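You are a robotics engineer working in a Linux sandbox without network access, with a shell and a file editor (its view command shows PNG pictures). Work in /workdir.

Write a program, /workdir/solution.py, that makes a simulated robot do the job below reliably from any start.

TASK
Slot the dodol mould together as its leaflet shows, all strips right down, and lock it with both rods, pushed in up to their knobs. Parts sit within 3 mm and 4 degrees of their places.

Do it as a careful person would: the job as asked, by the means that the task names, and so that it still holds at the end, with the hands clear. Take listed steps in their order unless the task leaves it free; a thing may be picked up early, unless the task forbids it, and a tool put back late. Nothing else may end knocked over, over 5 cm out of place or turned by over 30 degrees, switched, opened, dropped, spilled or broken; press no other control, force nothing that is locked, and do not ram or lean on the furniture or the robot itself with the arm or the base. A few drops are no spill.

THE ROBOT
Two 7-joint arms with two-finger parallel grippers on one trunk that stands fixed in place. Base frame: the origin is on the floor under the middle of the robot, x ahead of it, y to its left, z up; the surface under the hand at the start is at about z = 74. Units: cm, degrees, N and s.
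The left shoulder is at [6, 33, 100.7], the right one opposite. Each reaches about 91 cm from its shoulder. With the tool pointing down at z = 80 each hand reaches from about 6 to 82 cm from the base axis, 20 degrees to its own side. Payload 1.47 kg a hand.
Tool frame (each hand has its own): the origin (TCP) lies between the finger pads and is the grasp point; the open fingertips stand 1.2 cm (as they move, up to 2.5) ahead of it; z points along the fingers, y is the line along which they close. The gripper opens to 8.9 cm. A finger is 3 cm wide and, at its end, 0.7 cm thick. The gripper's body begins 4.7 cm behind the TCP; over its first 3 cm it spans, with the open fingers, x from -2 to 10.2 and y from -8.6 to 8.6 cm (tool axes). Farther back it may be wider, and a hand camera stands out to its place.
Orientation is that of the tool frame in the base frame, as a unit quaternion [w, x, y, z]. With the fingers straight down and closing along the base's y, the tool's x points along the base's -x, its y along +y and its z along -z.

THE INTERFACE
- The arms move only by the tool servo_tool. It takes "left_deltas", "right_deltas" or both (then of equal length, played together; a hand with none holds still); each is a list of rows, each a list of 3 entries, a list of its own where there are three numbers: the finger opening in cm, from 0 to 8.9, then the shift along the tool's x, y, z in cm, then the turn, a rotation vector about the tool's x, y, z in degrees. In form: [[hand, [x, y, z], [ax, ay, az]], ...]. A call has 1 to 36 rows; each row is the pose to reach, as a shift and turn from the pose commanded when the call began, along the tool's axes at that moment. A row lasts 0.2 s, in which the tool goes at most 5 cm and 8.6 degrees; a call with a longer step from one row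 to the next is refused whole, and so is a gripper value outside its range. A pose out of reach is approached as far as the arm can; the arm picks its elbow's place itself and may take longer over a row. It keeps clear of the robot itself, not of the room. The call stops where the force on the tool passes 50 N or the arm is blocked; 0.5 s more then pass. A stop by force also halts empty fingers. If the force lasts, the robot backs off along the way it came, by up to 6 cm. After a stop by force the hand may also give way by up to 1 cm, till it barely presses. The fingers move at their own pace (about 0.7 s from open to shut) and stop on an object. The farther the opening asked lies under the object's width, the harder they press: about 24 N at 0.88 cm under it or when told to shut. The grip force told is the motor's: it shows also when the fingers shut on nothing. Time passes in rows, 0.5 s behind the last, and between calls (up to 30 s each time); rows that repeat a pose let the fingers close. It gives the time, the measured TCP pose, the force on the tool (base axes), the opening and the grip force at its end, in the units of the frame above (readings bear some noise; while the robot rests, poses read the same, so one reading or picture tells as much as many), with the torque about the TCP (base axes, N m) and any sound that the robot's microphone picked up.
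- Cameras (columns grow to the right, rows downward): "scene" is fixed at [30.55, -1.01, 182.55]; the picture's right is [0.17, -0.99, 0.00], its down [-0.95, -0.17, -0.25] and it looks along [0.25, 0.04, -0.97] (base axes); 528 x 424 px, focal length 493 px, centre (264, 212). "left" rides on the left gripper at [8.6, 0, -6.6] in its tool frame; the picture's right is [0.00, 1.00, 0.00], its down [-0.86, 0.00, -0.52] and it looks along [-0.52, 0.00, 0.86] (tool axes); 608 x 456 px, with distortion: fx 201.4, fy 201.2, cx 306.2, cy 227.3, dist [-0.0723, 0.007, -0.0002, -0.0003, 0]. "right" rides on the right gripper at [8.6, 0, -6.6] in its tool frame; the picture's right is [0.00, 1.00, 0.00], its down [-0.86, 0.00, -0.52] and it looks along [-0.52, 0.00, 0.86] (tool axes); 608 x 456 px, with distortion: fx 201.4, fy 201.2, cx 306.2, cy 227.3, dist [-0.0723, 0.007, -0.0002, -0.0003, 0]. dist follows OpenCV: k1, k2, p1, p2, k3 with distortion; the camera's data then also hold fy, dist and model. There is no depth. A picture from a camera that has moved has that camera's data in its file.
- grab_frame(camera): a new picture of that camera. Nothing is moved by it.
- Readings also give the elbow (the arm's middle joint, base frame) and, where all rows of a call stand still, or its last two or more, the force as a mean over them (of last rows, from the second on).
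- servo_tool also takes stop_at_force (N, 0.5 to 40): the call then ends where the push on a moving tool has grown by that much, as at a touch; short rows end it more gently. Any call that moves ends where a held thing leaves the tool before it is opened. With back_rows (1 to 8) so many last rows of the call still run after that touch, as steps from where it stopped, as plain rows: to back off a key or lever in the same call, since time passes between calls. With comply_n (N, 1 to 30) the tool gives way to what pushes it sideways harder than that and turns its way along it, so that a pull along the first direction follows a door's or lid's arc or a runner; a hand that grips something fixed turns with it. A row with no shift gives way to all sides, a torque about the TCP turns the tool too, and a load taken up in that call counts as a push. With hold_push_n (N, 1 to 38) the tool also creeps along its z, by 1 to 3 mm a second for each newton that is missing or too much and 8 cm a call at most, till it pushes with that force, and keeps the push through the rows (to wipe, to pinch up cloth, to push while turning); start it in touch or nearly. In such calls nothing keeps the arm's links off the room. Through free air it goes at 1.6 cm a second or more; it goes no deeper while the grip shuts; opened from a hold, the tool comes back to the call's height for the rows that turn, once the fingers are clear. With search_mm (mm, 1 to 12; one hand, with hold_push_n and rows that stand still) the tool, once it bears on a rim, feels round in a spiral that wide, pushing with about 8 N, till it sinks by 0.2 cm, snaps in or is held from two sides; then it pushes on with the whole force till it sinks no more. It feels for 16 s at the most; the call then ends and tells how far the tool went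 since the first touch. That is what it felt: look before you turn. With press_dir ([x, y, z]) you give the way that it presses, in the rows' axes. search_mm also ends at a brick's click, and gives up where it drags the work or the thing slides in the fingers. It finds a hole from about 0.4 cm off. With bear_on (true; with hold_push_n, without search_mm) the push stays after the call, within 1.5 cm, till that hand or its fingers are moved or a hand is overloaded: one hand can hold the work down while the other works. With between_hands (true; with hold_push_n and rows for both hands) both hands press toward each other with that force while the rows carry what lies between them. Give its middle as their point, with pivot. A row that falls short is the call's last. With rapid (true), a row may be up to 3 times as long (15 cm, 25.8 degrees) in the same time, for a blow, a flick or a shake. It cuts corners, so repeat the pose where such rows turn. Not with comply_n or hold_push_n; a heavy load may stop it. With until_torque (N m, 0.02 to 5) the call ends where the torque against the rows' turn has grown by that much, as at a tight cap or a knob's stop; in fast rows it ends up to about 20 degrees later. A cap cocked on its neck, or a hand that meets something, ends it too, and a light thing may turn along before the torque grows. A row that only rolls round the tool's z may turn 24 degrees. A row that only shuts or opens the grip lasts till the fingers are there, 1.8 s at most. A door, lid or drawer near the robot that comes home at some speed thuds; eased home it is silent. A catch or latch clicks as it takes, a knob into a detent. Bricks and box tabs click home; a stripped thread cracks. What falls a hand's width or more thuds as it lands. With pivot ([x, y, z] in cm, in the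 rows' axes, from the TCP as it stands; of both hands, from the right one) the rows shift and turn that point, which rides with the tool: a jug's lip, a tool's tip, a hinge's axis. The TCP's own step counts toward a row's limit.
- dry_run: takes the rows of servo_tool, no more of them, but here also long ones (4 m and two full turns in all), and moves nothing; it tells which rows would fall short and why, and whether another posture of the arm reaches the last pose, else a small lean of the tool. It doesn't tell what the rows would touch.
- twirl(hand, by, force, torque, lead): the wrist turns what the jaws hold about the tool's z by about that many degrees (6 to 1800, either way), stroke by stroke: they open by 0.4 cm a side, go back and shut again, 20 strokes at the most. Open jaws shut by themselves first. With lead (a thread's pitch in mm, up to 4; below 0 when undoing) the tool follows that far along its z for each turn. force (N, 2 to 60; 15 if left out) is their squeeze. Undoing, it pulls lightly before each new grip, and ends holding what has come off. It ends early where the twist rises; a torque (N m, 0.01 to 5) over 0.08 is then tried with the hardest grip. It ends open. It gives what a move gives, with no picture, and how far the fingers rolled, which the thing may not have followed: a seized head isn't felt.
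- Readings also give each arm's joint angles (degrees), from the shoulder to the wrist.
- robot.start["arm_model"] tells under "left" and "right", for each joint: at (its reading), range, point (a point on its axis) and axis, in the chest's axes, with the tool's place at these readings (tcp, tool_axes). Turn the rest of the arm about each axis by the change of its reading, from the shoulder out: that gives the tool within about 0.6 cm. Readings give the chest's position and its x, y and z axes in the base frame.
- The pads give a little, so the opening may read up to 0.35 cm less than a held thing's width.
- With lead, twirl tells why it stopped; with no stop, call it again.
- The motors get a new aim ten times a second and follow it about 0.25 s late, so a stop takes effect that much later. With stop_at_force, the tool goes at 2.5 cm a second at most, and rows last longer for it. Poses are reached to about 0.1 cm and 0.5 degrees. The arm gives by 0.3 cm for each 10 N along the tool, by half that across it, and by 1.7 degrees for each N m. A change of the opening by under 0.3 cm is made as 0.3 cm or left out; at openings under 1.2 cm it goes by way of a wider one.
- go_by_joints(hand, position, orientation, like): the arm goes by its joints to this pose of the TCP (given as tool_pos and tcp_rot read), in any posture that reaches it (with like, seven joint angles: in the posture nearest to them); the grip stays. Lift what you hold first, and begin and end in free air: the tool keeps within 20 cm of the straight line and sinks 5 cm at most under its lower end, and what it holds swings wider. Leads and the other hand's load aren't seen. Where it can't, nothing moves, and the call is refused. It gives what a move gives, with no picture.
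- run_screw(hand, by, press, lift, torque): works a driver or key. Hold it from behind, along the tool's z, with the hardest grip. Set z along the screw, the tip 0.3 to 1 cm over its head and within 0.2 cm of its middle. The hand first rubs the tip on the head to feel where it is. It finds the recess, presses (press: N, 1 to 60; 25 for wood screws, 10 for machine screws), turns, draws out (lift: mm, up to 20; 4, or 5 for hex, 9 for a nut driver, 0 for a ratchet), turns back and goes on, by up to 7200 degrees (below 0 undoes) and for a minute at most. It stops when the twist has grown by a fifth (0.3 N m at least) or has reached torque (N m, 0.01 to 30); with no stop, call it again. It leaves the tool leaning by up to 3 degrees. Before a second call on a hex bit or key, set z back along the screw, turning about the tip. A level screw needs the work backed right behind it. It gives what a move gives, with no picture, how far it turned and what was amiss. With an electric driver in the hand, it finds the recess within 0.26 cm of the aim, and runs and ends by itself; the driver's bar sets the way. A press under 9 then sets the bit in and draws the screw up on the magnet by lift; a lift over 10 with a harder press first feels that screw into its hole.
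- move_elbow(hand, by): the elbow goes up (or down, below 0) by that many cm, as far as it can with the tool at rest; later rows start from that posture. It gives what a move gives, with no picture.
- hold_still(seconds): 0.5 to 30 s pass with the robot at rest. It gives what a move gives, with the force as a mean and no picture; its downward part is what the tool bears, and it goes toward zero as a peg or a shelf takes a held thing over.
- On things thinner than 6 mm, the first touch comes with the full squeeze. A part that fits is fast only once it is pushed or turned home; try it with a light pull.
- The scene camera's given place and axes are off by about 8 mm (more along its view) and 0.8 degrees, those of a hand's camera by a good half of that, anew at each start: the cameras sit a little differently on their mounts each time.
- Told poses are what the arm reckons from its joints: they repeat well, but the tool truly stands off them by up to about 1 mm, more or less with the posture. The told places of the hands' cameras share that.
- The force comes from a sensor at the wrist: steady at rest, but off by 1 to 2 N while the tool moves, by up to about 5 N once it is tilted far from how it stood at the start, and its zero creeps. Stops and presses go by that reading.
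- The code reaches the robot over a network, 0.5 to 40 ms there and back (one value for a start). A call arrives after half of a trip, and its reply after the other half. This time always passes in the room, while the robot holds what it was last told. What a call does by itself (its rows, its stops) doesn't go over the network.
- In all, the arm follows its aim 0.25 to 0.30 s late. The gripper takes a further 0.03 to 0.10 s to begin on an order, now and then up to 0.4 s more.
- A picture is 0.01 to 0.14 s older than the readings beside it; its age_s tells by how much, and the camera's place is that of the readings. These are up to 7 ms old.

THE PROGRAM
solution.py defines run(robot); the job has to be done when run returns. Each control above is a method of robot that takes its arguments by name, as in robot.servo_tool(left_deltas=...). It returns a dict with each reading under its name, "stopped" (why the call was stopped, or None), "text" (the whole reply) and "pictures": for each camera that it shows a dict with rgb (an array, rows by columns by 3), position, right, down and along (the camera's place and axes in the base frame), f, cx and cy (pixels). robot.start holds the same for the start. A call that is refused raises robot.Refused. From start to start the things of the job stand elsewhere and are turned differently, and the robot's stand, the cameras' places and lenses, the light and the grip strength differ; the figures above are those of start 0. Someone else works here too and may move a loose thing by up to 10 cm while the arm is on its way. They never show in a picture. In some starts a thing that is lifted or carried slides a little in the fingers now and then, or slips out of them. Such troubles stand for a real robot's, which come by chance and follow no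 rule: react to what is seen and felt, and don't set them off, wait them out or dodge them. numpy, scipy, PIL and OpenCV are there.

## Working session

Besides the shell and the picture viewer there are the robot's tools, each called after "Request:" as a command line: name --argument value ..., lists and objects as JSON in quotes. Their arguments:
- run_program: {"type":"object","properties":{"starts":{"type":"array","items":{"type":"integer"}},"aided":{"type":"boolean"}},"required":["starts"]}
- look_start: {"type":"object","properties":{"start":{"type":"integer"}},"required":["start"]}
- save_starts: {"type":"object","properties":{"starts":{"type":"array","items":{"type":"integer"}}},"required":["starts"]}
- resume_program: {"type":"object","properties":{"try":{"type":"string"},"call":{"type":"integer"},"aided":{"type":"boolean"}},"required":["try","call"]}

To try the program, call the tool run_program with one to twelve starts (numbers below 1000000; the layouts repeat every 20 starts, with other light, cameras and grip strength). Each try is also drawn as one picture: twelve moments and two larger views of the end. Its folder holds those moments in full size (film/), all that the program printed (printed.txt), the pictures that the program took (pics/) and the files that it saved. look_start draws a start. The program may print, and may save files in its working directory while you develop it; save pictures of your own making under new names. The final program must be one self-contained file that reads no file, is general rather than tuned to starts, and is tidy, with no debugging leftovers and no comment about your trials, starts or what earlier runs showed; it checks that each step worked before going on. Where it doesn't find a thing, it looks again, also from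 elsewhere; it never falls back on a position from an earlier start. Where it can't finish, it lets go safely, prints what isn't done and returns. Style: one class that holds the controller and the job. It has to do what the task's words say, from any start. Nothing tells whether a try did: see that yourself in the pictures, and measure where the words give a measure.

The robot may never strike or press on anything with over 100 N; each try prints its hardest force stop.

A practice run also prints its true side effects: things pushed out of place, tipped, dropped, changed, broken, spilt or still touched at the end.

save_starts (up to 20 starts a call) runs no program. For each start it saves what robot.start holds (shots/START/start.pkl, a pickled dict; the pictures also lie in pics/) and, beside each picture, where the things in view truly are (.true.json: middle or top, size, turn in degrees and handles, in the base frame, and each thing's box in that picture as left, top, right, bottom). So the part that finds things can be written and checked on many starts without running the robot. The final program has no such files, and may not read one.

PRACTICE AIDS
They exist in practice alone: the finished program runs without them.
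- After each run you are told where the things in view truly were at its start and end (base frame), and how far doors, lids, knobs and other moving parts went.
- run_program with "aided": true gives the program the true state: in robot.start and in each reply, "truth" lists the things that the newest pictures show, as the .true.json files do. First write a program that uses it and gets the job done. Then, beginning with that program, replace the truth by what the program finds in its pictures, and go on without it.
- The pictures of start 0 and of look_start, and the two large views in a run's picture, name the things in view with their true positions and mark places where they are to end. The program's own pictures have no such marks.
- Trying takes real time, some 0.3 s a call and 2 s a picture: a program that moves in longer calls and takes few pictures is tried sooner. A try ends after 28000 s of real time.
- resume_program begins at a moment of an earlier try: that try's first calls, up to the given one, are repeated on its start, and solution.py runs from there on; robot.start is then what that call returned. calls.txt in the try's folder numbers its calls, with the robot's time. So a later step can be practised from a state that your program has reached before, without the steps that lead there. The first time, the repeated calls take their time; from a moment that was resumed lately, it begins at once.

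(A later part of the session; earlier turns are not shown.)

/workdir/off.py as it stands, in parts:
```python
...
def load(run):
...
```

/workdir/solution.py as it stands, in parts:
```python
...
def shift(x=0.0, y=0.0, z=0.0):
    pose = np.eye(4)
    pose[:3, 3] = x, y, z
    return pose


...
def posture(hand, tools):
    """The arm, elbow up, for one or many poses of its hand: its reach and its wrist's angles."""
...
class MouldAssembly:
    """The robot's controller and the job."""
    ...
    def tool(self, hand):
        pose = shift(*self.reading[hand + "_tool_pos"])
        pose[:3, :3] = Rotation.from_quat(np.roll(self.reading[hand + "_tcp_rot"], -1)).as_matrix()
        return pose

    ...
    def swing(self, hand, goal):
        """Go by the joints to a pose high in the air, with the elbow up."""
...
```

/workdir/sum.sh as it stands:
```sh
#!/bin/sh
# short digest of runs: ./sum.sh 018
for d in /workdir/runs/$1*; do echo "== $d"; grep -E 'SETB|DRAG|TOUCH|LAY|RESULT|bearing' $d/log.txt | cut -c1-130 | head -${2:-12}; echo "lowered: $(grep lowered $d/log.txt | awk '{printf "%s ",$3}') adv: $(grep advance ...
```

Request:
run_program --starts '[40,42,43,45,46,47,49,50]' --aided true

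```text
start 40: the program ran to its end; ended at 1018 s after 534 calls; force stops 0; side effects: none; picture: runs/019_start40/film.png
truly, at the start (base frame, cm): mould base middle [55.4, 7.8, 77.5], turned -96.0 degrees; long divider middle [54.1, 48.4, 76.9], turned -2.0 degrees; long mould wall middle [54.9, 53.0, 74.5], turned 1.0 degrees; long mould wall middle [53.8, 39.4, 76.9], turned -2.0 degrees; long divider middle [53.7, 35.4, 76.9], turned -2.0 degrees; short divider middle [53.6, -13.1, 76.9], turned 6.0 degrees; short mould wall middle [54.1, -17.7, 76.9], turned 6.0 degrees; short divider middle [54.6, -22.2, 76.9], turned 6.0 degrees; short mould wall middle [55.1, -26.8, 76.9], turned 6.0 degrees; short divider middle [55.7, -31.4, 76.9], turned 6.0 degrees; locking rod middle [53.6, 31.1, 75.6], turned 178.0 degrees; locking rod middle [53.5, 27.4, 75.6], turned 178.0 degrees; mould strip board middle [54.6, -22.2, 75.1], turned -84.0 degrees; mould rod board middle [53.8, 37.9, 75.1], turned -92.0 degrees
truly, at the end (base frame, cm): mould base middle [55.4, 7.8, 77.5], turned -96.0 degrees; long divider middle [57.6, 7.6, 77.5], turned -96.0 degrees; long mould wall middle [48.4, 8.5, 77.5], turned -96.0 degrees; long mould wall middle [62.4, 7.1, 77.5], turned -96.0 degrees; long divider middle [53.1, 8.0, 77.5], turned -96.0 degrees; short divider middle [55.9, 12.3, 77.5], turned -6.0 degrees; short mould wall middle [56.3, 17.0, 77.5], turned -6.0 degrees; short divider middle [54.9, 3.3, 77.5], turned -6.0 degrees; short mould wall middle [54.5, -1.4, 77.5], turned -6.0 degrees; short divider middle [55.4, 7.8, 77.5], turned -6.0 degrees; locking rod middle [62.2, 6.0, 79.6], turned -96.0 degrees; locking rod middle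 [48.3, 7.3, 79.6], turned -96.0 degrees; mould rod board middle [53.8, 37.8, 75.1], turned -92.0 degrees; stirrer pan middle [73.0, -51.5, 77.6], turned -90.0 degrees; mould strip board middle [54.6, -21.7, 75.1], turned -85.0 degrees; blue syrup pan middle [74.0, 68.0, 77.7], turned 0.0 degrees
Setback: a long wall had to be drawn into the open
Setback: it found no way there; nothing moved
Setback: it found no way there; nothing moved
The mould is slotted together and locked.

start 42: the program ran to its end; ended at 750 s after 439 calls; force stops 0; side effects: none; picture: runs/019_start42/film.png
truly, at the start (base frame, cm): mould base middle [59.3, 3.0, 77.5], turned -93.0 degrees; long divider middle [58.7, 43.9, 76.9], turned -1.0 degrees; long mould wall middle [58.6, 39.4, 76.9], turned -1.0 degrees; long mould wall middle [58.6, 34.9, 76.9], turned -1.0 degrees; long divider middle [58.5, 30.9, 76.9], turned -1.0 degrees; short divider middle [57.9, -18.1, 76.9], turned 0.0 degrees; short mould wall middle [57.8, -22.7, 76.9], turned 0.0 degrees; short divider middle [57.8, -27.3, 76.9], turned 0.0 degrees; short mould wall middle [52.1, -31.7, 76.9], turned -8.0 degrees; short divider middle [57.8, -36.5, 76.9], turned 0.0 degrees; locking rod middle [58.5, 26.6, 75.6], turned 179.0 degrees; locking rod middle [58.5, 22.9, 75.6], turned 179.0 degrees; mould strip board middle [57.8, -27.3, 75.1], turned -90.0 degrees; mould rod board middle [58.6, 33.4, 75.1], turned -91.0 degrees
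truly, at the end (base frame, cm): mould base middle [59.3, 3.1, 77.5], turned -93.0 degrees; long divider middle [57.0, 3.2, 77.5], turned -93.0 degrees; long mould wall middle [52.3, 3.4, 77.5], turned -93.0 degrees; long mould wall middle [66.3, 2.7, 77.5], turned -93.0 degrees; long divider middle [61.5, 3.0, 77.5], turned -93.0 degrees; short divider middle [59.1, -1.4, 77.5], turned -3.0 degrees; short mould wall middle [59.8, 12.3, 77.5], turned 177.0 degrees; short divider middle [59.3, 3.1, 77.5], turned -3.0 degrees; short mould wall middle [58.9, -6.1, 77.5], turned -3.0 degrees; short divider middle [59.6, 7.6, 77.5], turned -3.0 degrees; locking rod middle [66.2, 1.6, 79.6], turned -93.0 degrees; locking rod middle [52.2, 2.2, 79.6], turned -93.0 degrees; mould rod board middle [58.6, 33.4, 75.1], turned -91.0 degrees; mould strip board middle [57.8, -27.2, 75.1], turned -90.0 degrees; stirrer pan middle [78.0, -56.5, 77.6], turned -90.0 degrees; blue syrup pan middle [79.0, 63.0, 77.7], turned 0.0 degrees
The mould is slotted together and locked.

start 43: the program ran to its end; ended at 733 s after 414 calls; force stops 0; side effects: none; picture: runs/019_start43/film.png
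truly, at the start (base frame, cm): mould base middle [56.8, -7.3, 77.5], turned -96.0 degrees; long divider middle [51.1, 33.2, 76.9], turned 2.0 degrees; long mould wall middle [51.2, 28.7, 76.9], turned 2.0 degrees; long mould wall middle [51.4, 24.2, 76.9], turned 2.0 degrees; long divider middle [51.5, 20.2, 76.9], turned 2.0 degrees; short divider middle [52.0, -27.3, 76.9], turned 0.0 degrees; short mould wall middle [46.4, -51.1, 75.7], turned 176.0 degrees; short divider middle [52.0, -36.5, 76.9], turned 0.0 degrees; short mould wall middle [52.0, -41.1, 76.9], turned 0.0 degrees; short divider middle [52.0, -45.7, 76.9], turned 0.0 degrees; locking rod middle [51.7, 15.9, 75.6], turned -178.0 degrees; locking rod middle [51.8, 12.2, 75.6], turned -178.0 degrees; mould strip board middle [52.0, -36.5, 75.1], turned -90.0 degrees; mould rod board middle [51.4, 22.7, 75.1], turned -88.0 degrees; mould leaflet middle [85.3, -9.4, 87.3], turned -100.0 degrees
truly, at the end (base frame, cm): mould base middle [56.7, -7.3, 77.5], turned -96.0 degrees; long divider middle [59.0, -7.5, 77.5], turned 84.0 degrees; long mould wall middle [63.7, -8.0, 77.5], turned 84.0 degrees; long mould wall middle [49.8, -6.6, 77.5], turned -96.0 degrees; long divider middle [54.5, -7.1, 77.5], turned -96.0 degrees; short divider middle [56.3, -11.7, 77.5], turned -6.0 degrees; short mould wall middle [55.8, -16.5, 77.5], turned 174.0 degrees; short divider middle [56.8, -7.3, 77.5], turned -6.0 degrees; short mould wall middle [57.7, 1.9, 77.5], turned -6.0 degrees; short divider middle [57.2, -2.8, 77.5], turned -6.0 degrees; locking rod middle [49.7, -7.8, 79.6], turned -96.0 degrees; locking rod middle [63.6, -9.2, 79.6], turned -96.0 degrees; mould strip board middle [52.0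, -36.5, 75.1], turned -90.0 degrees; blue syrup pan middle [74.0, 53.0, 77.7], turned 0.0 degrees; mould rod board middle [51.4, 22.6, 75.1], turned -88.0 degrees; stirrer pan middle [73.0, -66.5, 77.6], turned -90.0 degrees
The mould is slotted together and locked.

start 45: the program ran to its end; ended at 814 s after 436 calls; force stops 0; side effects: none; picture: runs/019_start45/film.png
truly, at the start (base frame, cm): mould base middle [60.4, 13.5, 77.5], turned -84.0 degrees; long divider middle [55.6, 53.5, 76.9], turned 3.0 degrees; long mould wall middle [55.8, 49.1, 76.9], turned 3.0 degrees; long mould wall middle [56.0, 44.6, 76.9], turned 3.0 degrees; long divider middle [56.2, 40.6, 76.9], turned 3.0 degrees; short divider middle [58.3, -8.0, 76.9], turned 0.0 degrees; short mould wall middle [58.4, -12.6, 76.9], turned 0.0 degrees; short divider middle [58.4, -17.2, 76.9], turned 0.0 degrees; short mould wall middle [58.4, -21.8, 76.9], turned 0.0 degrees; short divider middle [58.4, -26.4, 76.9], turned 0.0 degrees; locking rod middle [56.5, 36.3, 75.6], turned -177.0 degrees; locking rod middle [56.6, 32.6, 75.6], turned -177.0 degrees; mould strip board middle [58.4, -17.2, 75.1], turned -90.0 degrees; mould rod board middle [56.1, 43.1, 75.1], turned -87.0 degrees
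truly, at the end (base frame, cm): mould base middle [50.5, 13.9, 77.5], turned -79.0 degrees; long divider middle [52.7, 14.4, 77.5], turned -78.0 degrees; long mould wall middle [43.6, 12.5, 77.5], turned -78.0 degrees; long mould wall middle [57.4, 15.3, 77.5], turned -78.0 degrees; long divider middle [48.3, 13.5, 77.5], turned -78.0 degrees; short divider middle [49.6, 18.3, 77.5], turned 12.0 degrees; short mould wall middle [48.7, 23.0, 77.5], turned 12.0 degrees; short divider middle [50.5, 13.9, 77.5], turned 12.0 degrees; short mould wall middle [52.3, 4.8, 77.5], turned 11.0 degrees; short divider middle [51.4, 9.5, 77.5], turned 12.0 degrees; locking rod middle [43.9, 11.4, 79.6], turned -78.0 degrees; locking rod middle [57.7, 14.2, 79.6], turned -79.0 degrees; mould rod board middle [56.1, 43.1, 75.1], turned -87.0 degrees; stirrer pan middle [78.0, -46.5, 77.6], turned -90.0 degrees; mould strip board middle [58.4, -17.3, 75.1], turned -90.0 degrees; gear arm middle [66.5, -75.9, 78.6], turned -90.0 degrees
Setback: the cameras did not see the base well enough
Setback: no rod was found
The mould is slotted together and locked.

start 46: the program ran to its end; ended at 707 s after 391 calls; force stops 0; side effects: none; picture: runs/019_start46/film.png
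truly, at the start (base frame, cm): mould base middle [61.9, 2.8, 77.5], turned -90.0 degrees; long divider middle [57.5, 42.6, 76.9], turned -3.0 degrees; long mould wall middle [57.2, 38.1, 76.9], turned -3.0 degrees; long mould wall middle [57.0, 33.6, 76.9], turned -3.0 degrees; long divider middle [56.7, 29.6, 76.9], turned -3.0 degrees; short divider middle [59.7, -17.7, 76.9], turned -8.0 degrees; short mould wall middle [59.0, -22.3, 76.9], turned -8.0 degrees; short divider middle [58.4, -26.9, 76.9], turned -8.0 degrees; short mould wall middle [52.6, -44.2, 76.1], turned -56.0 degrees; short divider middle [57.1, -36.0, 76.9], turned -8.0 degrees; locking rod middle [56.5, 25.3, 75.6], turned 177.0 degrees; locking rod middle [56.3, 21.6, 75.6], turned 177.0 degrees; mould rod board middle [56.9, 32.1, 75.1], turned -93.0 degrees; mould strip board middle [58.4, -26.9, 75.1], turned -98.0 degrees
truly, at the end (base frame, cm): mould base middle [61.9, 2.8, 77.5], turned -90.0 degrees; long divider middle [59.6, 2.8, 77.5], turned -90.0 degrees; long mould wall middle [68.9, 2.8, 77.5], turned 90.0 degrees; long mould wall middle [54.9, 2.8, 77.5], turned -90.0 degrees; long divider middle [64.1, 2.8, 77.5], turned -90.0 degrees; short divider middle [61.9, -1.7, 77.5], turned 0.0 degrees; short mould wall middle [61.9, 12.1, 77.5], turned 0.0 degrees; short divider middle [61.9, 2.8, 77.5], turned 0.0 degrees; short mould wall middle [61.9, -6.4, 77.5], turned 0.0 degrees; short divider middle [61.9, 7.3, 77.5], turned 0.0 degrees; locking rod middle [68.9, 1.7, 79.6], turned -90.0 degrees; locking rod middle [54.9, 1.7, 79.6], turned -90.0 degrees; mould rod board middle [56.9, 31.9, 75.1], turned -93.0 degrees; mould strip board middle [58.4, -26.8, 75.1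], turned -98.0 degrees; stirrer pan middle [78.0, -56.5, 77.6], turned -90.0 degrees; blue syrup pan middle [79.0, 63.0, 77.7], turned 0.0 degrees
The mould is slotted together and locked.

start 47: the program ran to its end; ended at 717 s after 400 calls; force stops 0; side effects: none; picture: runs/019_start47/film.png
truly, at the start (base frame, cm): mould base middle [52.3, 7.7, 77.5], turned -86.0 degrees; long divider middle [51.9, 48.1, 76.9], turned 4.0 degrees; long mould wall middle [52.2, 43.6, 76.9], turned 4.0 degrees; long mould wall middle [52.5, 39.2, 76.9], turned 4.0 degrees; long divider middle [52.8, 35.2, 76.9], turned 4.0 degrees; short divider middle [51.8, -13.7, 76.9], turned -1.0 degrees; short mould wall middle [51.7, -18.3, 76.9], turned -1.0 degrees; short divider middle [51.6, -22.9, 76.9], turned -1.0 degrees; short mould wall middle [51.6, -27.5, 76.9], turned -1.0 degrees; short divider middle [51.5, -32.1, 76.9], turned -1.0 degrees; locking rod middle [53.2, 30.9, 75.6], turned -176.0 degrees; locking rod middle [53.5, 27.2, 75.6], turned -176.0 degrees; mould strip board middle [51.6, -22.9, 75.1], turned -91.0 degrees; mould rod board middle [52.6, 37.7, 75.1], turned -86.0 degrees
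truly, at the end (base frame, cm): mould base middle [52.3, 7.7, 77.5], turned -86.0 degrees; long divider middle [54.5, 7.9, 77.5], turned -86.0 degrees; long mould wall middle [59.2, 8.2, 77.5], turned -86.0 degrees; long mould wall middle [45.3, 7.2, 77.5], turned -86.0 degrees; long divider middle [50.0, 7.5, 77.5], turned -86.0 degrees; short divider middle [51.9, 12.2, 77.5], turned 5.0 degrees; short mould wall middle [51.5, 16.9, 77.5], turned 5.0 degrees; short divider middle [52.3, 7.7, 77.5], turned 5.0 degrees; short mould wall middle [52.9, -1.5, 77.5], turned 4.0 degrees; short divider middle [52.6, 3.2, 77.5], turned 4.0 degrees; locking rod middle [59.4, 7.1, 79.6], turned -86.0 degrees; locking rod middle [45.4, 6.0, 79.6], turned -86.0 degrees; mould rod board middle [52.6, 37.6, 75.1], turned -86.0 degrees; stirrer pan middle [73.0, -51.5, 77.6], turned -90.0 degrees; mould strip board middle [51.6, -22.9, 75.1], turned -91.0 degrees; blue syrup pan middle [74.0, 68.0, 77.7], turned 0.0 degrees
The mould is slotted together and locked.

start 49: the program ran to its end; ended at 724 s after 414 calls; force stops 0; side effects: none; picture: runs/019_start49/film.png
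truly, at the start (base frame, cm): mould base middle [57.7, 7.6, 77.5], turned -94.0 degrees; long divider middle [59.1, 48.1, 76.9], turned -1.0 degrees; long mould wall middle [59.6, 51.9, 75.7], turned -175.0 degrees; long mould wall middle [58.9, 39.1, 76.9], turned -1.0 degrees; long divider middle [58.9, 35.1, 76.9], turned -1.0 degrees; short divider middle [57.9, -13.1, 76.9], turned -2.0 degrees; short mould wall middle [57.7, -17.7, 76.9], turned -2.0 degrees; short divider middle [57.6, -22.3, 76.9], turned -2.0 degrees; short mould wall middle [59.2, -37.7, 75.7], turned -3.0 degrees; short divider middle [57.2, -31.5, 76.9], turned -2.0 degrees; locking rod middle [58.8, 30.8, 75.6], turned 179.0 degrees; locking rod middle [58.8, 27.1, 75.6], turned 179.0 degrees; mould rod board middle [58.9, 37.6, 75.1], turned -91.0 degrees; mould strip board middle [57.6, -22.3, 75.1], turned -92.0 degrees
truly, at the end (base frame, cm): mould base middle [57.7, 7.6, 77.5], turned -94.0 degrees; long divider middle [55.5, 7.8, 77.5], turned -94.0 degrees; long mould wall middle [50.7, 8.0, 77.5], turned 86.0 degrees; long mould wall middle [64.7, 7.2, 77.5], turned -94.0 degrees; long divider middle [60.0, 7.5, 77.5], turned -94.0 degrees; short divider middle [57.4, 3.2, 77.5], turned -4.0 degrees; short mould wall middle [58.4, 16.8, 77.5], turned 176.0 degrees; short divider middle [57.8, 7.6, 77.5], turned -4.0 degrees; short mould wall middle [57.1, -1.6, 77.5], turned -4.0 degrees; short divider middle [58.0, 12.1, 77.5], turned -4.0 degrees; locking rod middle [64.7, 6.0, 79.6], turned -94.0 degrees; locking rod middle [50.7, 6.9, 79.6], turned -94.0 degrees; mould rod board middle [58.9, 37.6, 75.1], turned -91.0 degrees; stirrer pan middle [78.0, -51.5,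 77.6], turned -90.0 degrees; mould strip board middle [57.6, -22.3, 75.1], turned -92.0 degrees; blue syrup pan middle [79.0, 68.0, 77.7], turned 0.0 degrees
The mould is slotted together and locked.

start 50: the program ran to its end; ended at 848 s after 441 calls; force stops 0; side effects: none; picture: runs/019_start50/film.png
truly, at the start (base frame, cm): mould base middle [67.2, 3.2, 77.5], turned -86.0 degrees; long divider middle [63.3, 44.2, 76.9], turned 3.0 degrees; long mould wall middle [57.7, 47.7, 74.5], turned 3.0 degrees; long mould wall middle [63.7, 35.2, 76.9], turned 3.0 degrees; long divider middle [63.9, 31.2, 76.9], turned 3.0 degrees; short divider middle [62.0, -17.7, 76.9], turned -3.0 degrees; short mould wall middle [61.8, -22.3, 76.9], turned -3.0 degrees; short divider middle [61.6, -26.9, 76.9], turned -3.0 degrees; short mould wall middle [61.4, -31.5, 76.9], turned -3.0 degrees; short divider middle [61.1, -36.1, 76.9], turned -3.0 degrees; locking rod middle [64.1, 26.9, 75.6], turned -177.0 degrees; locking rod middle [64.3, 23.2, 75.6], turned -177.0 degrees; mould strip board middle [61.6, -26.9, 75.1], turned -93.0 degrees; mould rod board middle [63.8, 33.7, 75.1], turned -87.0 degrees
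truly, at the end (base frame, cm): mould base middle [67.2, 3.3, 77.5], turned -86.0 degrees; long divider middle [69.5, 3.4, 77.5], turned -86.0 degrees; long mould wall middle [60.3, 2.8, 77.5], turned -86.0 degrees; long mould wall middle [74.2, 3.7, 77.5], turned 94.0 degrees; long divider middle [65.0, 3.1, 77.5], turned -86.0 degrees; short divider middle [67.2, 3.3, 77.5], turned 4.0 degrees; short mould wall middle [67.8, -5.9, 77.5], turned 4.0 degrees; short divider middle [67.6, -1.2, 77.5], turned 4.0 degrees; short mould wall middle [66.7, 12.5, 77.5], turned -177.0 degrees; short divider middle [67.0, 7.8, 77.5], turned -176.0 degrees; locking rod middle [74.4, 2.5, 79.6], turned -87.0 degrees; locking rod middle [60.4, 1.7, 79.6], turned -86.0 degrees; mould rod board middle [63.8, 33.7, 75.1], turned -87.0 degrees; mould strip board middle [61.6, -26.9, 75.1], turned -93.0 degrees; stirrer pan middle [83.0, -56.5, 77.6], turned -90.0 degrees; blue syrup pan middle [84.0, 63.0, 77.7], turned 0.0 degrees
Setback: a long wall had to be drawn into the open
The mould is slotted together and locked.
```

```bash
cd /workdir; ./sum.sh 019; grep -B6 -A6 "no way there" runs/019_start40/log.txt | cut -c1-170 | head -60; grep -E "survey|SETB" runs/019_start45/log.txt | cut -c1-150
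```

```text
== /workdir/runs/019_start40
173.8    bearing [ 0.02 -0.19  0.  ] [-2.7, 0.3, 5.9]
175.1 DRAG long wall [-0.02  1.    0.  ]
175.1 TOUCH left [ 54.92  53.01  82.   180.     0.     0.  ] 4.4999999999999964
184.9 SETBACK a long wall had to be drawn into the open
313.5 SETBACK it found no way there; nothing moved
338.1 SETBACK it found no way there; nothing moved
340.8 LAY DOWN right 0.5156704612116434
1018.1 RESULT []
lowered: 0.69 0.01 0.01 0.02 -0.02 0.05 -0.02 0.01 0.03 0.02  adv: -0.00 0.36 -0.04 0.37  1018.1 cpu 111
== /workdir/runs/019_start42
750.1 RESULT []
lowered: -0.03 -0.01 -0.02 -0.02 0.05 -0.00 0.01 0.05 0.03  adv: -0.02 0.33 -0.03 0.36  750.1 cpu 65
== /workdir/runs/019_start43
733.0 RESULT []
lowered: 0.02 -0.00 0.03 -0.01 -0.02 -0.02 0.00 -0.00 -0.02  adv: 0.04 0.35 0.02 0.31  733.0 cpu 63
== /workdir/runs/019_start45
 42.4 SETBACK the cameras did not see the base well enough
618.9 SETBACK no rod was found
814.3 RESULT []
lowered: -0.02 -0.00 -0.01 0.01 -0.03 0.01 0.04 -0.03 0.03  adv: -0.06 0.34 0.04 0.37  814.3 cpu 62
== /workdir/runs/019_start46
707.4 RESULT []
lowered: -0.05 0.00 0.04 0.00 0.02 0.01 1.43 0.01 -0.03 0.01  adv: 0.06 0.34 0.11 0.33  707.4 cpu 62
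== /workdir/runs/019_start47
717.4 RESULT []
lowered: -0.01 0.01 0.03 0.01 1.53 0.06 0.07 0.07 0.04 0.05  adv: 0.03 0.34 0.03 0.46  717.4 cpu 62
== /workdir/runs/019_start49
723.6 RESULT []
lowered: -0.02 0.02 -0.00 -0.01 0.03 -0.02 -0.03 0.03 -0.04  adv: -0.03 0.33 0.01 0.36  723.6 cpu 62
== /workdir/runs/019_start50
155.0    bearing [-0.05 -0.18 -0.  ] [-2.4, -0.8, 6.6]
156.4 DRAG long wall [-0.05  1.    0.  ]
156.4 TOUCH left [ 57.8  47.7  82.  180.    0.    0. ] 4.4999999999999964
166.3 SETBACK a long wall had to be drawn into the open
847.5 RESULT []
lowered: 0.02 0.04 -0.01 0.00 0.05 0.02 0.01 0.01 0.00  adv: 0.01 0.32 0.01 0.35  847.5 cpu 83
291.9   pic 41 right call 127
291.9    relocate long wall 184 0.53 0.98 [-0.    0.05 -0.    2.05 -0.03  0.03]
291.9    grip miss [-0.03 -0.02  0.08 -1.98 -0.5  -0.03] False [46.18 -2.14 93.29]
294.4    shut 1.0 [0.4, -0.1, 1.8] [-0.21, -0.06, -0.02]
297.1    handed 1.0 [-0.1, 0.2, 1.7] [-0.22, -0.14, 0.0]
309.7 UNWIND right [166.9, -38.3, -117.3, 106.3, -39.4, 60.2, -18.7]
313.5 SETBACK it found no way there; nothing moved
321.4   pic 42 left call 140
325.0   pic 43 left call 142
334.3 UNWIND right [166.4, -37.7, -117.4, 107.2, -39.0, 59.2, -19.0]
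338.1 SETBACK it found no way there; nothing moved
340.8 LAY DOWN right 0.5156704612116434
348.2    astray right [ 0.1   0.04 -2.56  0.    0.34  0.  ] stopped in row 15 (right hand): the force on the tool changed by as much as was asked; the commanded pose now 
356.5    astray left [-0.09 -0.11  0.1   0.13  0.06 -0.1 ] None [-0.6, -0.1, 0.0] 8.88
356.5   pic 44 left call 154
361.4   pic 45 left call 156
365.0   pic 46 left call 158
 42.4 SETBACK the cameras did not see the base well enough
131.4   survey base [50.33 13.9  74.  ] yaw 11.3 tilt 0 share 0.00 BAD [-0.17  0.    0.  ] tilt 0
131.4   survey short wall [ 58.22 -21.91  76.97] yaw -0.0 tilt 0 share 0.63 BAD [-0.18 -0.11  0.07] tilt 0
131.4   survey long wall [55.86 44.6  76.96] yaw 2.4 tilt 0 share 0.53 
131.4   survey long wall [55.76 49.02 76.46] yaw 2.7 tilt 0 share 0.50 BAD [-0.04 -0.08 -0.44] tilt 0
131.4   survey short wall [ 58.21 -12.72  76.92] yaw 0.1 tilt 0 share 0.63 BAD [-0.19 -0.12  0.02] tilt 0
131.4   survey short divider [ 58.2  -26.5   77.01] yaw 0.1 tilt 1 share 0.70 BAD [-0.2  -0.1   0.11] tilt 0
131.4   survey long divider [55.5  53.76 76.82] yaw 2.5 tilt 0 share 0.60 BAD [-0.1   0.26 -0.08] tilt 0
131.4   survey short divider [58.15 -8.12 76.89] yaw -179.9 tilt 0 share 0.63 
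131.4   survey short divider [ 58.19 -17.32  76.96] yaw 0.1 tilt 0 share 0.55 BAD [-0.21 -0.12  0.06] tilt 0
131.4   survey long divider [56.02 40.4  77.27] yaw 2.6 tilt 2 share 0.52 BAD [-0.18 -0.2   0.37] tilt 0
131.4   survey rod [56.59 32.52 75.81] yaw 2.4 tilt 0 share 0.49 BAD [-0.01 -0.08  0.21] tilt 0
618.9 SETBACK no rod was found
661.2   survey base [50.33 13.97 74.  ] yaw 11.4 tilt 0 share 0.00 BAD [-10.07   0.47   0.  ] tilt 0
661.2   survey long wall [57.21 15.36 77.5 ] yaw 101.4 tilt 0 share 0.00 BAD [-0.09  0.06 -2.3 ] tilt 1
661.2   survey long wall [43.45 12.58 77.5 ] yaw 101.4 tilt 0 share 0.00 BAD [-0.15 -0.02 -2.3 ] tilt 1
661.2   survey long divider [52.54 14.42 77.5 ] yaw 101.4 tilt 0 share 0.00 
661.2   survey long divider [48.12 13.53 77.5 ] yaw 101.4 tilt 0 share 0.00 BAD [-0.08  0.13 -2.3 ] tilt 0
661.2   survey short wall [48.49 23.06 77.5 ] yaw 11.4 tilt 0 share 0.00 BAD [-0.21  0.06  0.  ] tilt 0
661.2   survey short wall [52.17  4.89 77.5 ] yaw 11.4 tilt 0 share 0.00 BAD [-0.03  0.09 -6.  ] tilt 2
661.2   survey short divider [49.44 18.39 77.5 ] yaw 11.4 tilt 0 share 0.00 BAD [-0.16 -0.01 -5.8 ] tilt 0
661.2   survey short divider [50.33 13.97 77.5 ] yaw 11.4 tilt 0 share 0.00 BAD [-0.17 -0.03 -3.9 ] tilt 0
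661.2   survey short divider [51.22  9.55 77.5 ] yaw 11.4 tilt 0 share 0.00 BAD [-0.18  0.05 -5.8 ] tilt 0
661.2   survey rod [57.44 14.24 79.75] yaw 101.4 tilt 0 share 0.00 BAD [-0.26  0.04  0.15] tilt 0
661.2   survey rod [56.37 36.43 75.59] yaw 2.4 tilt 1 share 0.57 
```

```bash
cd /workdir && sed -n '/^2[5-9][0-9]\.[0-9]/,/^356.5/p' runs/019_start40/log.txt | grep -v "pic \|view \|survey" | cut -c1-170 | head -40; grep -n "" runs/019_start40/calls.txt | sed -n 126,137p | cut -c1-200; grep -h UNWIND -A1 runs/019*/log.txt | grep -v "^--" | cut -c1-90 | awk '{t=$1; if ($2=="UNWIND") {t0=t; l=$0} else if (t-t0>14) print l, "->", t-t0}'; grep -c UNWIND runs/019*/log.txt
```

```text
261.7    unwound [-6.6, 5.5, -10.0, 108.4, 0.9, 66.3, -17.1]
263.9    relocate long wall 109 0.75 0.97 [ 0.06  0.   -0.01  0.    0.16 -0.  ]
269.9    astray left [ 0.01  0.04 -0.33 -0.11  0.   -0.55] stopped in row 20 (left hand): the force on the tool changed by as much as was asked; the commanded pose now li
269.9    relocate long wall 191 0.71 0.97 [ 0.01  0.   -0.03  0.    0.03 -0.  ]
269.9    grip miss [ 0.   -0.   -0.37  0.11 -0.    0.58] True [55.05 54.15 76.28]
272.4    shut 3.4 [-0.2, 0.1, 0.4] [-0.03, -0.05, 0.0]
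273.6    lifted 3.4 [-0.2, 0.1, -0.1] [-0.01, -0.04, 0.0]
273.6 HANDOVER left [  49.42    4.     92.    -28.65   69.18 -119.82] [  6.96  -0.     2.3    0.   180.     0.  ]
278.7    astray left [ 0.05  0.19 -0.09  0.07  0.17  0.41] None [-0.8, -0.6, -0.5] 3.4
286.3    sight 135 0.52 0.99 [-0.21 -0.11  0.06  1.33 -0.11 -0.22]
291.9    relocate long wall 184 0.53 0.98 [-0.    0.05 -0.    2.05 -0.03  0.03]
291.9    grip miss [-0.03 -0.02  0.08 -1.98 -0.5  -0.03] False [46.18 -2.14 93.29]
294.4    shut 1.0 [0.4, -0.1, 1.8] [-0.21, -0.06, -0.02]
297.1    handed 1.0 [-0.1, 0.2, 1.7] [-0.22, -0.14, 0.0]
309.7 UNWIND right [166.9, -38.3, -117.3, 106.3, -39.4, 60.2, -18.7]
313.5 SETBACK it found no way there; nothing moved
334.3 UNWIND right [166.4, -37.7, -117.4, 107.2, -39.0, 59.2, -19.0]
338.1 SETBACK it found no way there; nothing moved
340.8 LAY DOWN right 0.5156704612116434
348.2    astray right [ 0.1   0.04 -2.56  0.    0.34  0.  ] stopped in row 15 (right hand): the force on the tool changed by as much as was asked; the commanded pose now 
356.5    astray left [-0.09 -0.11  0.1   0.13  0.06 -0.1 ] None [-0.6, -0.1, 0.0] 8.88
126:126 291.9 s servo_tool
127:127 291.9 s grab_frame
128:128 293.0 s servo_tool
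129:129 294.4 s servo_tool
130:130 295.8 s servo_tool
131:131 297.1 s servo_tool
132:132 301.9 s servo_tool
133:133 305.1 s servo_tool
134:134 309.7 s servo_tool
135:135 313.5 s servo_tool
136:136 314.4 s servo_tool
137:137 316.2 s servo_tool
232.7 UNWIND left [55.1, -55.8, -92.9, 119.2, -30.8, 57.9, -69.4] -> 29
 82.9 UNWIND left [61.0, -50.5, -84.4, 139.6, -35.9, 39.4, -44.2] -> 34
runs/019_start40/log.txt:7
runs/019_start42/log.txt:1
runs/019_start43/log.txt:2
runs/019_start45/log.txt:4
runs/019_start46/log.txt:2
runs/019_start47/log.txt:2
runs/019_start49/log.txt:2
runs/019_start50/log.txt:2
```

```bash
cd /workdir && python3 - <<'E'
from off import *
import pickle
S=pickle.load(open('shots/0/start.pkl','rb'))
for j in S['arm_model']['right']['joints'] if 'joints' in S['arm_model']['right'] else S['arm_model']['right']: print(j)
E
grep -n "pic" runs/019_start45/log.txt | sed -n 14,24p; grep calib runs/019*/log.txt | cut -c1-200
```

```text
at
range
point
axis
slides
tcp
tool_axes
17: 86.4   pic 13 right call 42
20: 95.8   pic 14 left call 46
21: 99.6   pic 15 left call 48
22:105.6   pic 16 left call 51
23:109.4   pic 17 left call 53
27:118.1   pic 18 right call 57
28:121.4   pic 19 right call 59
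29:125.8   pic 20 right call 61
30:131.4   pic 21 right call 64
54:159.5   pic 22 left call 66
56:164.8   pic 23 left call 69
runs/019_start40/log.txt: 48.0 calibration 7 [1.7  3.16 1.23 3.74 1.63 1.54 5.44]
runs/019_start40/log.txt: 48.0 calibrated [ 55.41   7.86  74.01   0.1   -0.09 174.34] [array([-0.36, -0.01,  0.38,  0.13, -0.17,  0.34]), array([-0.48,  0.05,  0.18, -0.66, -0.16, -0.02])]
runs/019_start42/log.txt: 47.4 calibration 7 [1.46 4.57 1.58 3.35 1.27 1.98 7.08]
runs/019_start42/log.txt: 47.4 calibrated [ 59.41   3.16  74.02  -0.09  -0.06 177.44] [array([-0.66, -0.11, -0.23,  0.26, -0.21, -0.01]), array([ 0.16,  0.65, -0.56,  0.12,  0.03,  0.14])]
runs/019_start43/log.txt: 45.4 calibration 7 [1.22 1.68 0.59 2.06 2.72 0.94 2.33]
runs/019_start43/log.txt: 45.4 calibrated [ 56.8   -7.39  74.02  -0.     0.08 174.21] [array([ 0.03,  0.08,  0.82, -0.52, -0.29,  0.22]), array([-0.1 ,  0.37,  0.85, -0.59, -0.34, -0.21])]
runs/019_start45/log.txt: 86.4 calibration 7 [3.09 1.23 0.85 2.75 1.09 0.79 1.39]
runs/019_start45/log.txt: 86.4 calibrated [50.3  13.9  74.   -0.01  0.09 11.26] [array([ 0.25,  0.33,  0.59,  0.14, -0.08,  0.25]), array([ 0.58, -0.05, -0.57,  0.06,  0.23, -0.36])]
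runs/019_start46/log.txt: 51.8 calibration 7 [1.73 1.3  1.54 3.76 4.29 1.73 2.41]
runs/019_start46/log.txt: 51.8 calibrated [61.94  2.8  73.89  0.02  0.07  0.47] [array([ 0.78, -0.28, -0.16,  0.12,  0.2 , -0.3 ]), array([ 0.42, -0.12, -0.39, -0.2 , -0.46, -0.53])]
runs/019_start47/log.txt: 49.2 calibration 7 [1.15 3.17 0.93 1.66 0.88 0.96 1.53]
runs/019_start47/log.txt: 49.2 calibrated [52.32  7.57 73.98 -0.09  0.05  4.36] [array([ 0.26,  0.25, -1.42,  0.26,  0.16,  0.15]), array([-0.08,  0.02, -0.35, -0.13, -0.13,  0.01])]
runs/019_start49/log.txt: 47.3 calibration 7 [1.42 3.45 0.95 2.92 1.43 1.24 2.82]
runs/019_start49/log.txt: 47.3 calibrated [ 57.68   7.59  73.93   0.05   0.   175.81] [array([-0.25,  0.64,  0.49,  0.42, -0.23,  0.12]), array([ 0.34,  0.52, -0.2 ,  0.15, -0.04,  0.02])]
runs/019_start50/log.txt: 42.0 calibration 7 [2.03 3.19 0.82 1.73 3.17 0.93 1.47]
runs/019_start50/log.txt: 42.0 calibrated [67.15  3.23 74.04 -0.01  0.14  3.54] [array([ 0.47,  0.38,  0.95, -0.31,  0.07, -0.34]), array([-0.14,  0.38,  0.92, -0.1 , -0.24, -0.07])]
```

```bash
cd /workdir && grep -E "UNWIND|unwound|PICK|HANDOVER|LAY|SETB" runs/019_start40/log.txt | cut -c1-140 | head -30; python3 - <<'E'
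import pickle
S=pickle.load(open('/workdir/shots/0/start.pkl','rb'))
print(S['arm_model']['right']['range'])
E
grep -h UNWIND runs/01[789]*/log.txt | awk '{print $3,$4,$5,$6}' | sort | uniq -c | sort -k2,2 -k3,3 | awk '{printf "%s %s%s%s; ",$2,$3,$4,$5}'
```

```text
 84.9 PICK long wall [53.79 39.46 76.98] left [ -0.   -0.    2.3   0.  180.    0. ]
159.0 PICK long wall [54.88 53.03 74.5 ] left [  4.64  -2.15   0.   -90.    -0.    -0.  ]
184.9 SETBACK a long wall had to be drawn into the open
189.0 UNWIND right [105.6, 16.7, -51.4, 128.0, -59.1, 28.1, 108.4]
197.5    unwound [-7.5, 5.5, -9.2, 108.5, 1.2, 66.1, -17.1]
232.7 PICK long wall [54.98 54.2  74.5 ] left [  0.    -2.15   0.   -90.    -0.    -0.  ]
232.7 UNWIND left [55.1, -55.8, -92.9, 119.2, -30.8, 57.9, -69.4]
261.7    unwound [-6.6, 5.5, -10.0, 108.4, 0.9, 66.3, -17.1]
273.6 HANDOVER left [  49.42    4.     92.    -28.65   69.18 -119.82] [  6.96  -0.     2.3    0.   180.     0.  ]
309.7 UNWIND right [166.9, -38.3, -117.3, 106.3, -39.4, 60.2, -18.7]
313.5 SETBACK it found no way there; nothing moved
334.3 UNWIND right [166.4, -37.7, -117.4, 107.2, -39.0, 59.2, -19.0]
338.1 SETBACK it found no way there; nothing moved
340.8 LAY DOWN right 0.5156704612116434
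376.3 UNWIND right [94.3, -18.8, -58.3, 142.8, -59.8, 51.8, 106.6]
383.9    unwound [-7.2, 5.5, -9.5, 108.3, 1.1, 66.4, -17.3]
391.1 PICK long wall [ 51.78 -23.58  77.8 ] right [ -9.27   0.     2.8  180.     0.     0.  ]
449.9 PICK long divider [54.1  48.27 77.01] left [ -0.   -0.    2.3   0.  180.    0. ]
489.5 PICK long divider [53.69 35.27 76.95] left [ -0.   -0.    2.3   0.  180.    0. ]
532.4 PICK short wall [ 54.15 -17.35  76.82] left [  0.    0.    2.8 180.    0.    0. ]
573.0 PICK short wall [ 55.2  -26.5   76.78] right [  0.    0.    2.8 180.    0.    0. ]
587.8 HANDOVER right [55.42  3.95 92.   30.    0.    0.  ] [  5.     1.21  -0.    89.44 -11.77 -11.77]
606.4 HANDOVER left [49.42  3.95 92.   30.    0.    0.  ] [  0.    0.    2.8 180.    0.    0. ]
648.4 PICK short divider [ 53.63 -12.79  76.83] left [  0.    0.    2.3 180.    0.    0. ]
685.9 PICK short divider [ 55.69 -31.09  76.73] right [  0.    0.    2.3 180.    0.    0. ]
719.4 PICK short divider [ 54.6  -21.65  76.81] right [  0.    0.    2.3 180.    0.    0. ]
749.8 PICK rod [53.78 31.   75.9 ] left [  3.5   0.    1.7 180.    0.    0. ]
765.1 HANDOVER left [49.4   4.04 92.    0.    0.   30.  ] [-14.34   0.     1.35 179.01  -0.    18.82]
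809.5 UNWIND left [103.3, 35.6, -47.5, 112.4, -37.0, 26.1, 97.9]
818.1    unwound [-5.4, 5.4, -11.3, 108.4, 1.0, 66.3, -17.2]
[[-175.0, 175.0], [-116.0, 118.0], [-175.0, 175.0], [-3.0, 181.0], [-175.0, 175.0], [-95.0, 178.0], [-175.0, 175.0]]
left [-60.6,37.7,98.7,; left [-65.4,33.0,101.3,; left [103.3,35.6,-47.5,; left [109.6,24.9,-130.1,; left [120.3,53.0,-65.8,; left [20.6,15.8,-16.2,; left [23.9,19.8,-14.1,; left [25.7,30.5,-12.7,; left [26.8,27.4,-26.8,; left [28.9,30.5,-17.1,; left [31.1,28.8,8.6,; left [35.2,25.7,-28.2,; left [37.4,-67.9,-82.5,; left [43.4,-66.7,-85.6,; left [51.9,-51.1,-90.1,; left [53.1,-70.8,-84.8,; left [55.1,-49.6,-95.2,; left [55.1,-55.8,-92.9,; left [61.0,-50.5,-84.4,; left [8.7,-79.4,-67.8,; left [90.9,65.2,-57.6,; left [91.4,52.6,-50.0,; left [91.9,72.3,-64.8,; left [93.3,54.9,-52.8,; left [94.2,35.9,-35.9,; left [94.4,43.7,-34.2,; left [95.8,41.3,-40.4,; left [99.5,-14.3,-109.8,; right [105.6,16.7,-51.4,; right [106.0,-11.0,-74.9,; right [117.0,18.4,-96.8,; right [120.8,-68.3,-97.0,; right [128.7,-40.5,-109.9,; right [143.8,51.5,-104.0,; right [158.2,-58.7,-116.5,; right [166.4,-37.7,-117.4,; right [166.9,-38.3,-117.3,; right [36.4,18.1,22.0,; right [49.8,-0.3,-4.7,; right [51.0,25.4,-21.6,; right [68.4,5.1,-16.2,; right [90.3,13.0,-35.0,; right [90.9,-36.2,-89.9,; right [91.3,-30.8,-52.5,; right [91.8,-24.7,-97.0,; right [91.9,-23.4,-98.0,; right [92.1,39.1,-79.9,; right [92.9,-23.5,-98.7,; right [94.3,-18.8,-58.3,; right [96.7,-15.9,-106.5,; right [96.9,-14.5,-107.3,; right [96.9,-16.6,-106.3,; right [97.0,-17.1,-106.1,; 
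```

```bash
cd /workdir && cat src/[a-d]_*.py | grep -v '#DEV$' > solution.py && cat >> solution.py <<'E'


def run(robot):
    j = MouldAssembly(robot)
    def show(tag): print(tag, j.reading["time_s"], j.reading["right_joint angles"], j.reading["right_elbow"], j.reading["right_tool_pos"], j.reading["right_finger_gap"], j.reading["stopped"])
    show("start"); goal = j.tool("right"); print(posture("right", goal).elbow)
    j.reading = robot.move_elbow(hand="right", by=20); show("elbow"); print(j.reading["text"][:200])
    try:
        j.swing("right", goal); show("swung")
    except robot.Refused as e: print("refused", e)
E
```

```text
(no output)
```

Request:
resume_program --try "019_start40" --call 134

```text
start 40: the program ran to its end; ended at 311 s after 2 calls; force stops 0; side effects: mould long0 is still touched; picture: runs/020_start40/film.png
truly, at the start (base frame, cm): mould base middle [55.4, 7.8, 77.5], turned -96.0 degrees; long divider middle [54.1, 48.4, 76.9], turned -2.0 degrees; long mould wall middle [54.9, 53.0, 74.5], turned 1.0 degrees; long mould wall middle [53.8, 39.4, 76.9], turned -2.0 degrees; long divider middle [53.7, 35.4, 76.9], turned -2.0 degrees; short divider middle [53.6, -13.1, 76.9], turned 6.0 degrees; short mould wall middle [54.1, -17.7, 76.9], turned 6.0 degrees; short divider middle [54.6, -22.2, 76.9], turned 6.0 degrees; short mould wall middle [55.1, -26.8, 76.9], turned 6.0 degrees; short divider middle [55.7, -31.4, 76.9], turned 6.0 degrees; locking rod middle [53.6, 31.1, 75.6], turned 178.0 degrees; locking rod middle [53.5, 27.4, 75.6], turned 178.0 degrees; mould strip board middle [54.6, -22.2, 75.1], turned -84.0 degrees; mould rod board middle [53.8, 37.9, 75.1], turned -92.0 degrees
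truly, at the end (base frame, cm): mould base middle [55.4, 7.8, 77.5], turned -96.0 degrees; long divider middle [54.1, 48.2, 76.9], turned -2.0 degrees; long mould wall middle [48.6, 8.4, 83.4], turned -96.0 degrees; long mould wall middle [62.4, 7.1, 77.5], turned -96.0 degrees; long divider middle [53.7, 35.3, 76.9], turned -2.0 degrees; short divider middle [53.6, -13.1, 76.9], turned 6.0 degrees; short mould wall middle [54.1, -17.7, 76.9], turned 6.0 degrees; short divider middle [54.6, -22.2, 76.9], turned 6.0 degrees; short mould wall middle [55.1, -26.8, 76.9], turned 6.0 degrees; short divider middle [55.7, -31.4, 76.9], turned 6.0 degrees; locking rod middle [53.6, 31.0, 75.6], turned 178.0 degrees; locking rod middle [53.5, 27.3, 75.6], turned 178.0 degrees; mould rod board middle [53.8, 37.7, 75.1], turned -92.0 degrees; mould strip board middle [54.6, -22.2, 75.1], turned -84.0 degrees; mould leaflet middle [84.1, 7.0, 87.3], turned -87.0 degrees; blue syrup pan middle [74.0, 68.0, 77.7], turned 0.0 degrees
start 309.7 [166.9, -38.3, -117.3, 106.3, -39.4, 60.2, -18.7] [26.6, -33.01, 122.2] [47.83, 1.76, 85.88] 1.0 None
[ 17.77232694 -23.21854961 126.26903492]
elbow 310.7 [172.4, -32.8, -125.3, 107.0, -31.9, 56.7, -23.3] [24.8, -31.2, 123.69] [47.84, 1.73, 85.85] 1.0 None
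time_s: 310.7
left_tool_pos: [53.93, 47.03, 97.98]
left_tcp_rot: [-0.002, 1.0, 0.002, 0.002]
left_wrist_force: [-0.4, 0.1, 0.5]
left_wrist_torque: [-0.02, -0.06, 0.0]
left_finger_gap: 6.4
left_gripper
refused it found no way there; nothing moved
```

```bash
cd /workdir && cat src/[a-d]_*.py | grep -v '#DEV$' > solution.py && cat >> solution.py <<'E'


def run(robot):
    j = MouldAssembly(robot); j.opening["right"] = 0
    def show(tag): print(tag, j.reading["time_s"], j.reading["right_joint angles"], j.reading["right_elbow"], j.reading["right_tool_pos"], j.reading["right_finger_gap"], j.reading["stopped"])
    show("start"); goal = j.tool("right")
    for tag, g in (("same", goal), ("up", shift(z=12) @ goal), ("in", shift(0, 20, 0) @ goal), ("elbow", None), ("same", goal), ("up", shift(z=12) @ goal), ("far", shift(10, 0, 0) @ goal), ("near", shift(-12, 0, 0) @ goal)):
        if g is None:
            j.reading = robot.move_elbow(hand="right", by=-6); show(tag); continue
        try:
            j.swing("right", g); show("swung " + tag); break
        except robot.Refused as e: print("refused", tag, e)
E
```

```text
(no output)
```

Request:
resume_program --try "019_start40" --call 135

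```text
start 40: the program ran to its end; ended at 318 s after 5 calls; force stops 0; side effects: mould long0 is still touched; picture: runs/021_start40/film.png
truly, at the start (base frame, cm): mould base middle [55.4, 7.8, 77.5], turned -96.0 degrees; long divider middle [54.1, 48.4, 76.9], turned -2.0 degrees; long mould wall middle [54.9, 53.0, 74.5], turned 1.0 degrees; long mould wall middle [53.8, 39.4, 76.9], turned -2.0 degrees; long divider middle [53.7, 35.4, 76.9], turned -2.0 degrees; short divider middle [53.6, -13.1, 76.9], turned 6.0 degrees; short mould wall middle [54.1, -17.7, 76.9], turned 6.0 degrees; short divider middle [54.6, -22.2, 76.9], turned 6.0 degrees; short mould wall middle [55.1, -26.8, 76.9], turned 6.0 degrees; short divider middle [55.7, -31.4, 76.9], turned 6.0 degrees; locking rod middle [53.6, 31.1, 75.6], turned 178.0 degrees; locking rod middle [53.5, 27.4, 75.6], turned 178.0 degrees; mould strip board middle [54.6, -22.2, 75.1], turned -84.0 degrees; mould rod board middle [53.8, 37.9, 75.1], turned -92.0 degrees
truly, at the end (base frame, cm): mould base middle [55.4, 7.8, 77.5], turned -96.0 degrees; long divider middle [54.1, 48.2, 76.9], turned -2.0 degrees; long mould wall middle [57.3, -41.3, 95.4], turned -120.0 degrees; long mould wall middle [62.4, 7.1, 77.5], turned -96.0 degrees; long divider middle [53.7, 35.3, 76.9], turned -2.0 degrees; short divider middle [53.6, -13.1, 76.9], turned 6.0 degrees; short mould wall middle [54.1, -17.7, 76.9], turned 6.0 degrees; short divider middle [54.6, -22.2, 76.9], turned 6.0 degrees; short mould wall middle [55.1, -26.8, 76.9], turned 6.0 degrees; short divider middle [55.7, -31.4, 76.9], turned 6.0 degrees; locking rod middle [53.6, 31.0, 75.6], turned 178.0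 degrees; locking rod middle [53.5, 27.3, 75.6], turned 178.0 degrees; mould rod board middle [53.8, 37.7, 75.1], turned -92.0 degrees; stirrer pan middle [73.0, -51.5, 77.6], turned -90.0 degrees; mould strip board middle [54.6, -22.2, 75.1], turned -84.0 degrees; blue syrup pan middle [74.0, 68.0, 77.7], turned 0.0 degrees
start 313.5 [90.7, -26.6, -95.0, 107.4, -28.2, 72.0, -55.5] [11.41, -46.51, 126.7] [53.98, -47.04, 98.14] 1.0 None
refused same it found no way there; nothing moved
refused up it found no way there; nothing moved
refused in it found no way there; nothing moved
elbow 314.9 [91.8, -48.2, -83.2, 105.2, -48.2, 84.6, -42.3] [11.89, -54.22, 120.71] [53.98, -47.03, 98.15] 1.0 None
swung same 318.3 [-25.3, 5.2, 9.3, 108.6, -0.8, 66.2, -75.5] [13.4, -35.6, 129.38] [53.97, -47.03, 98.11] 1.0 None
```

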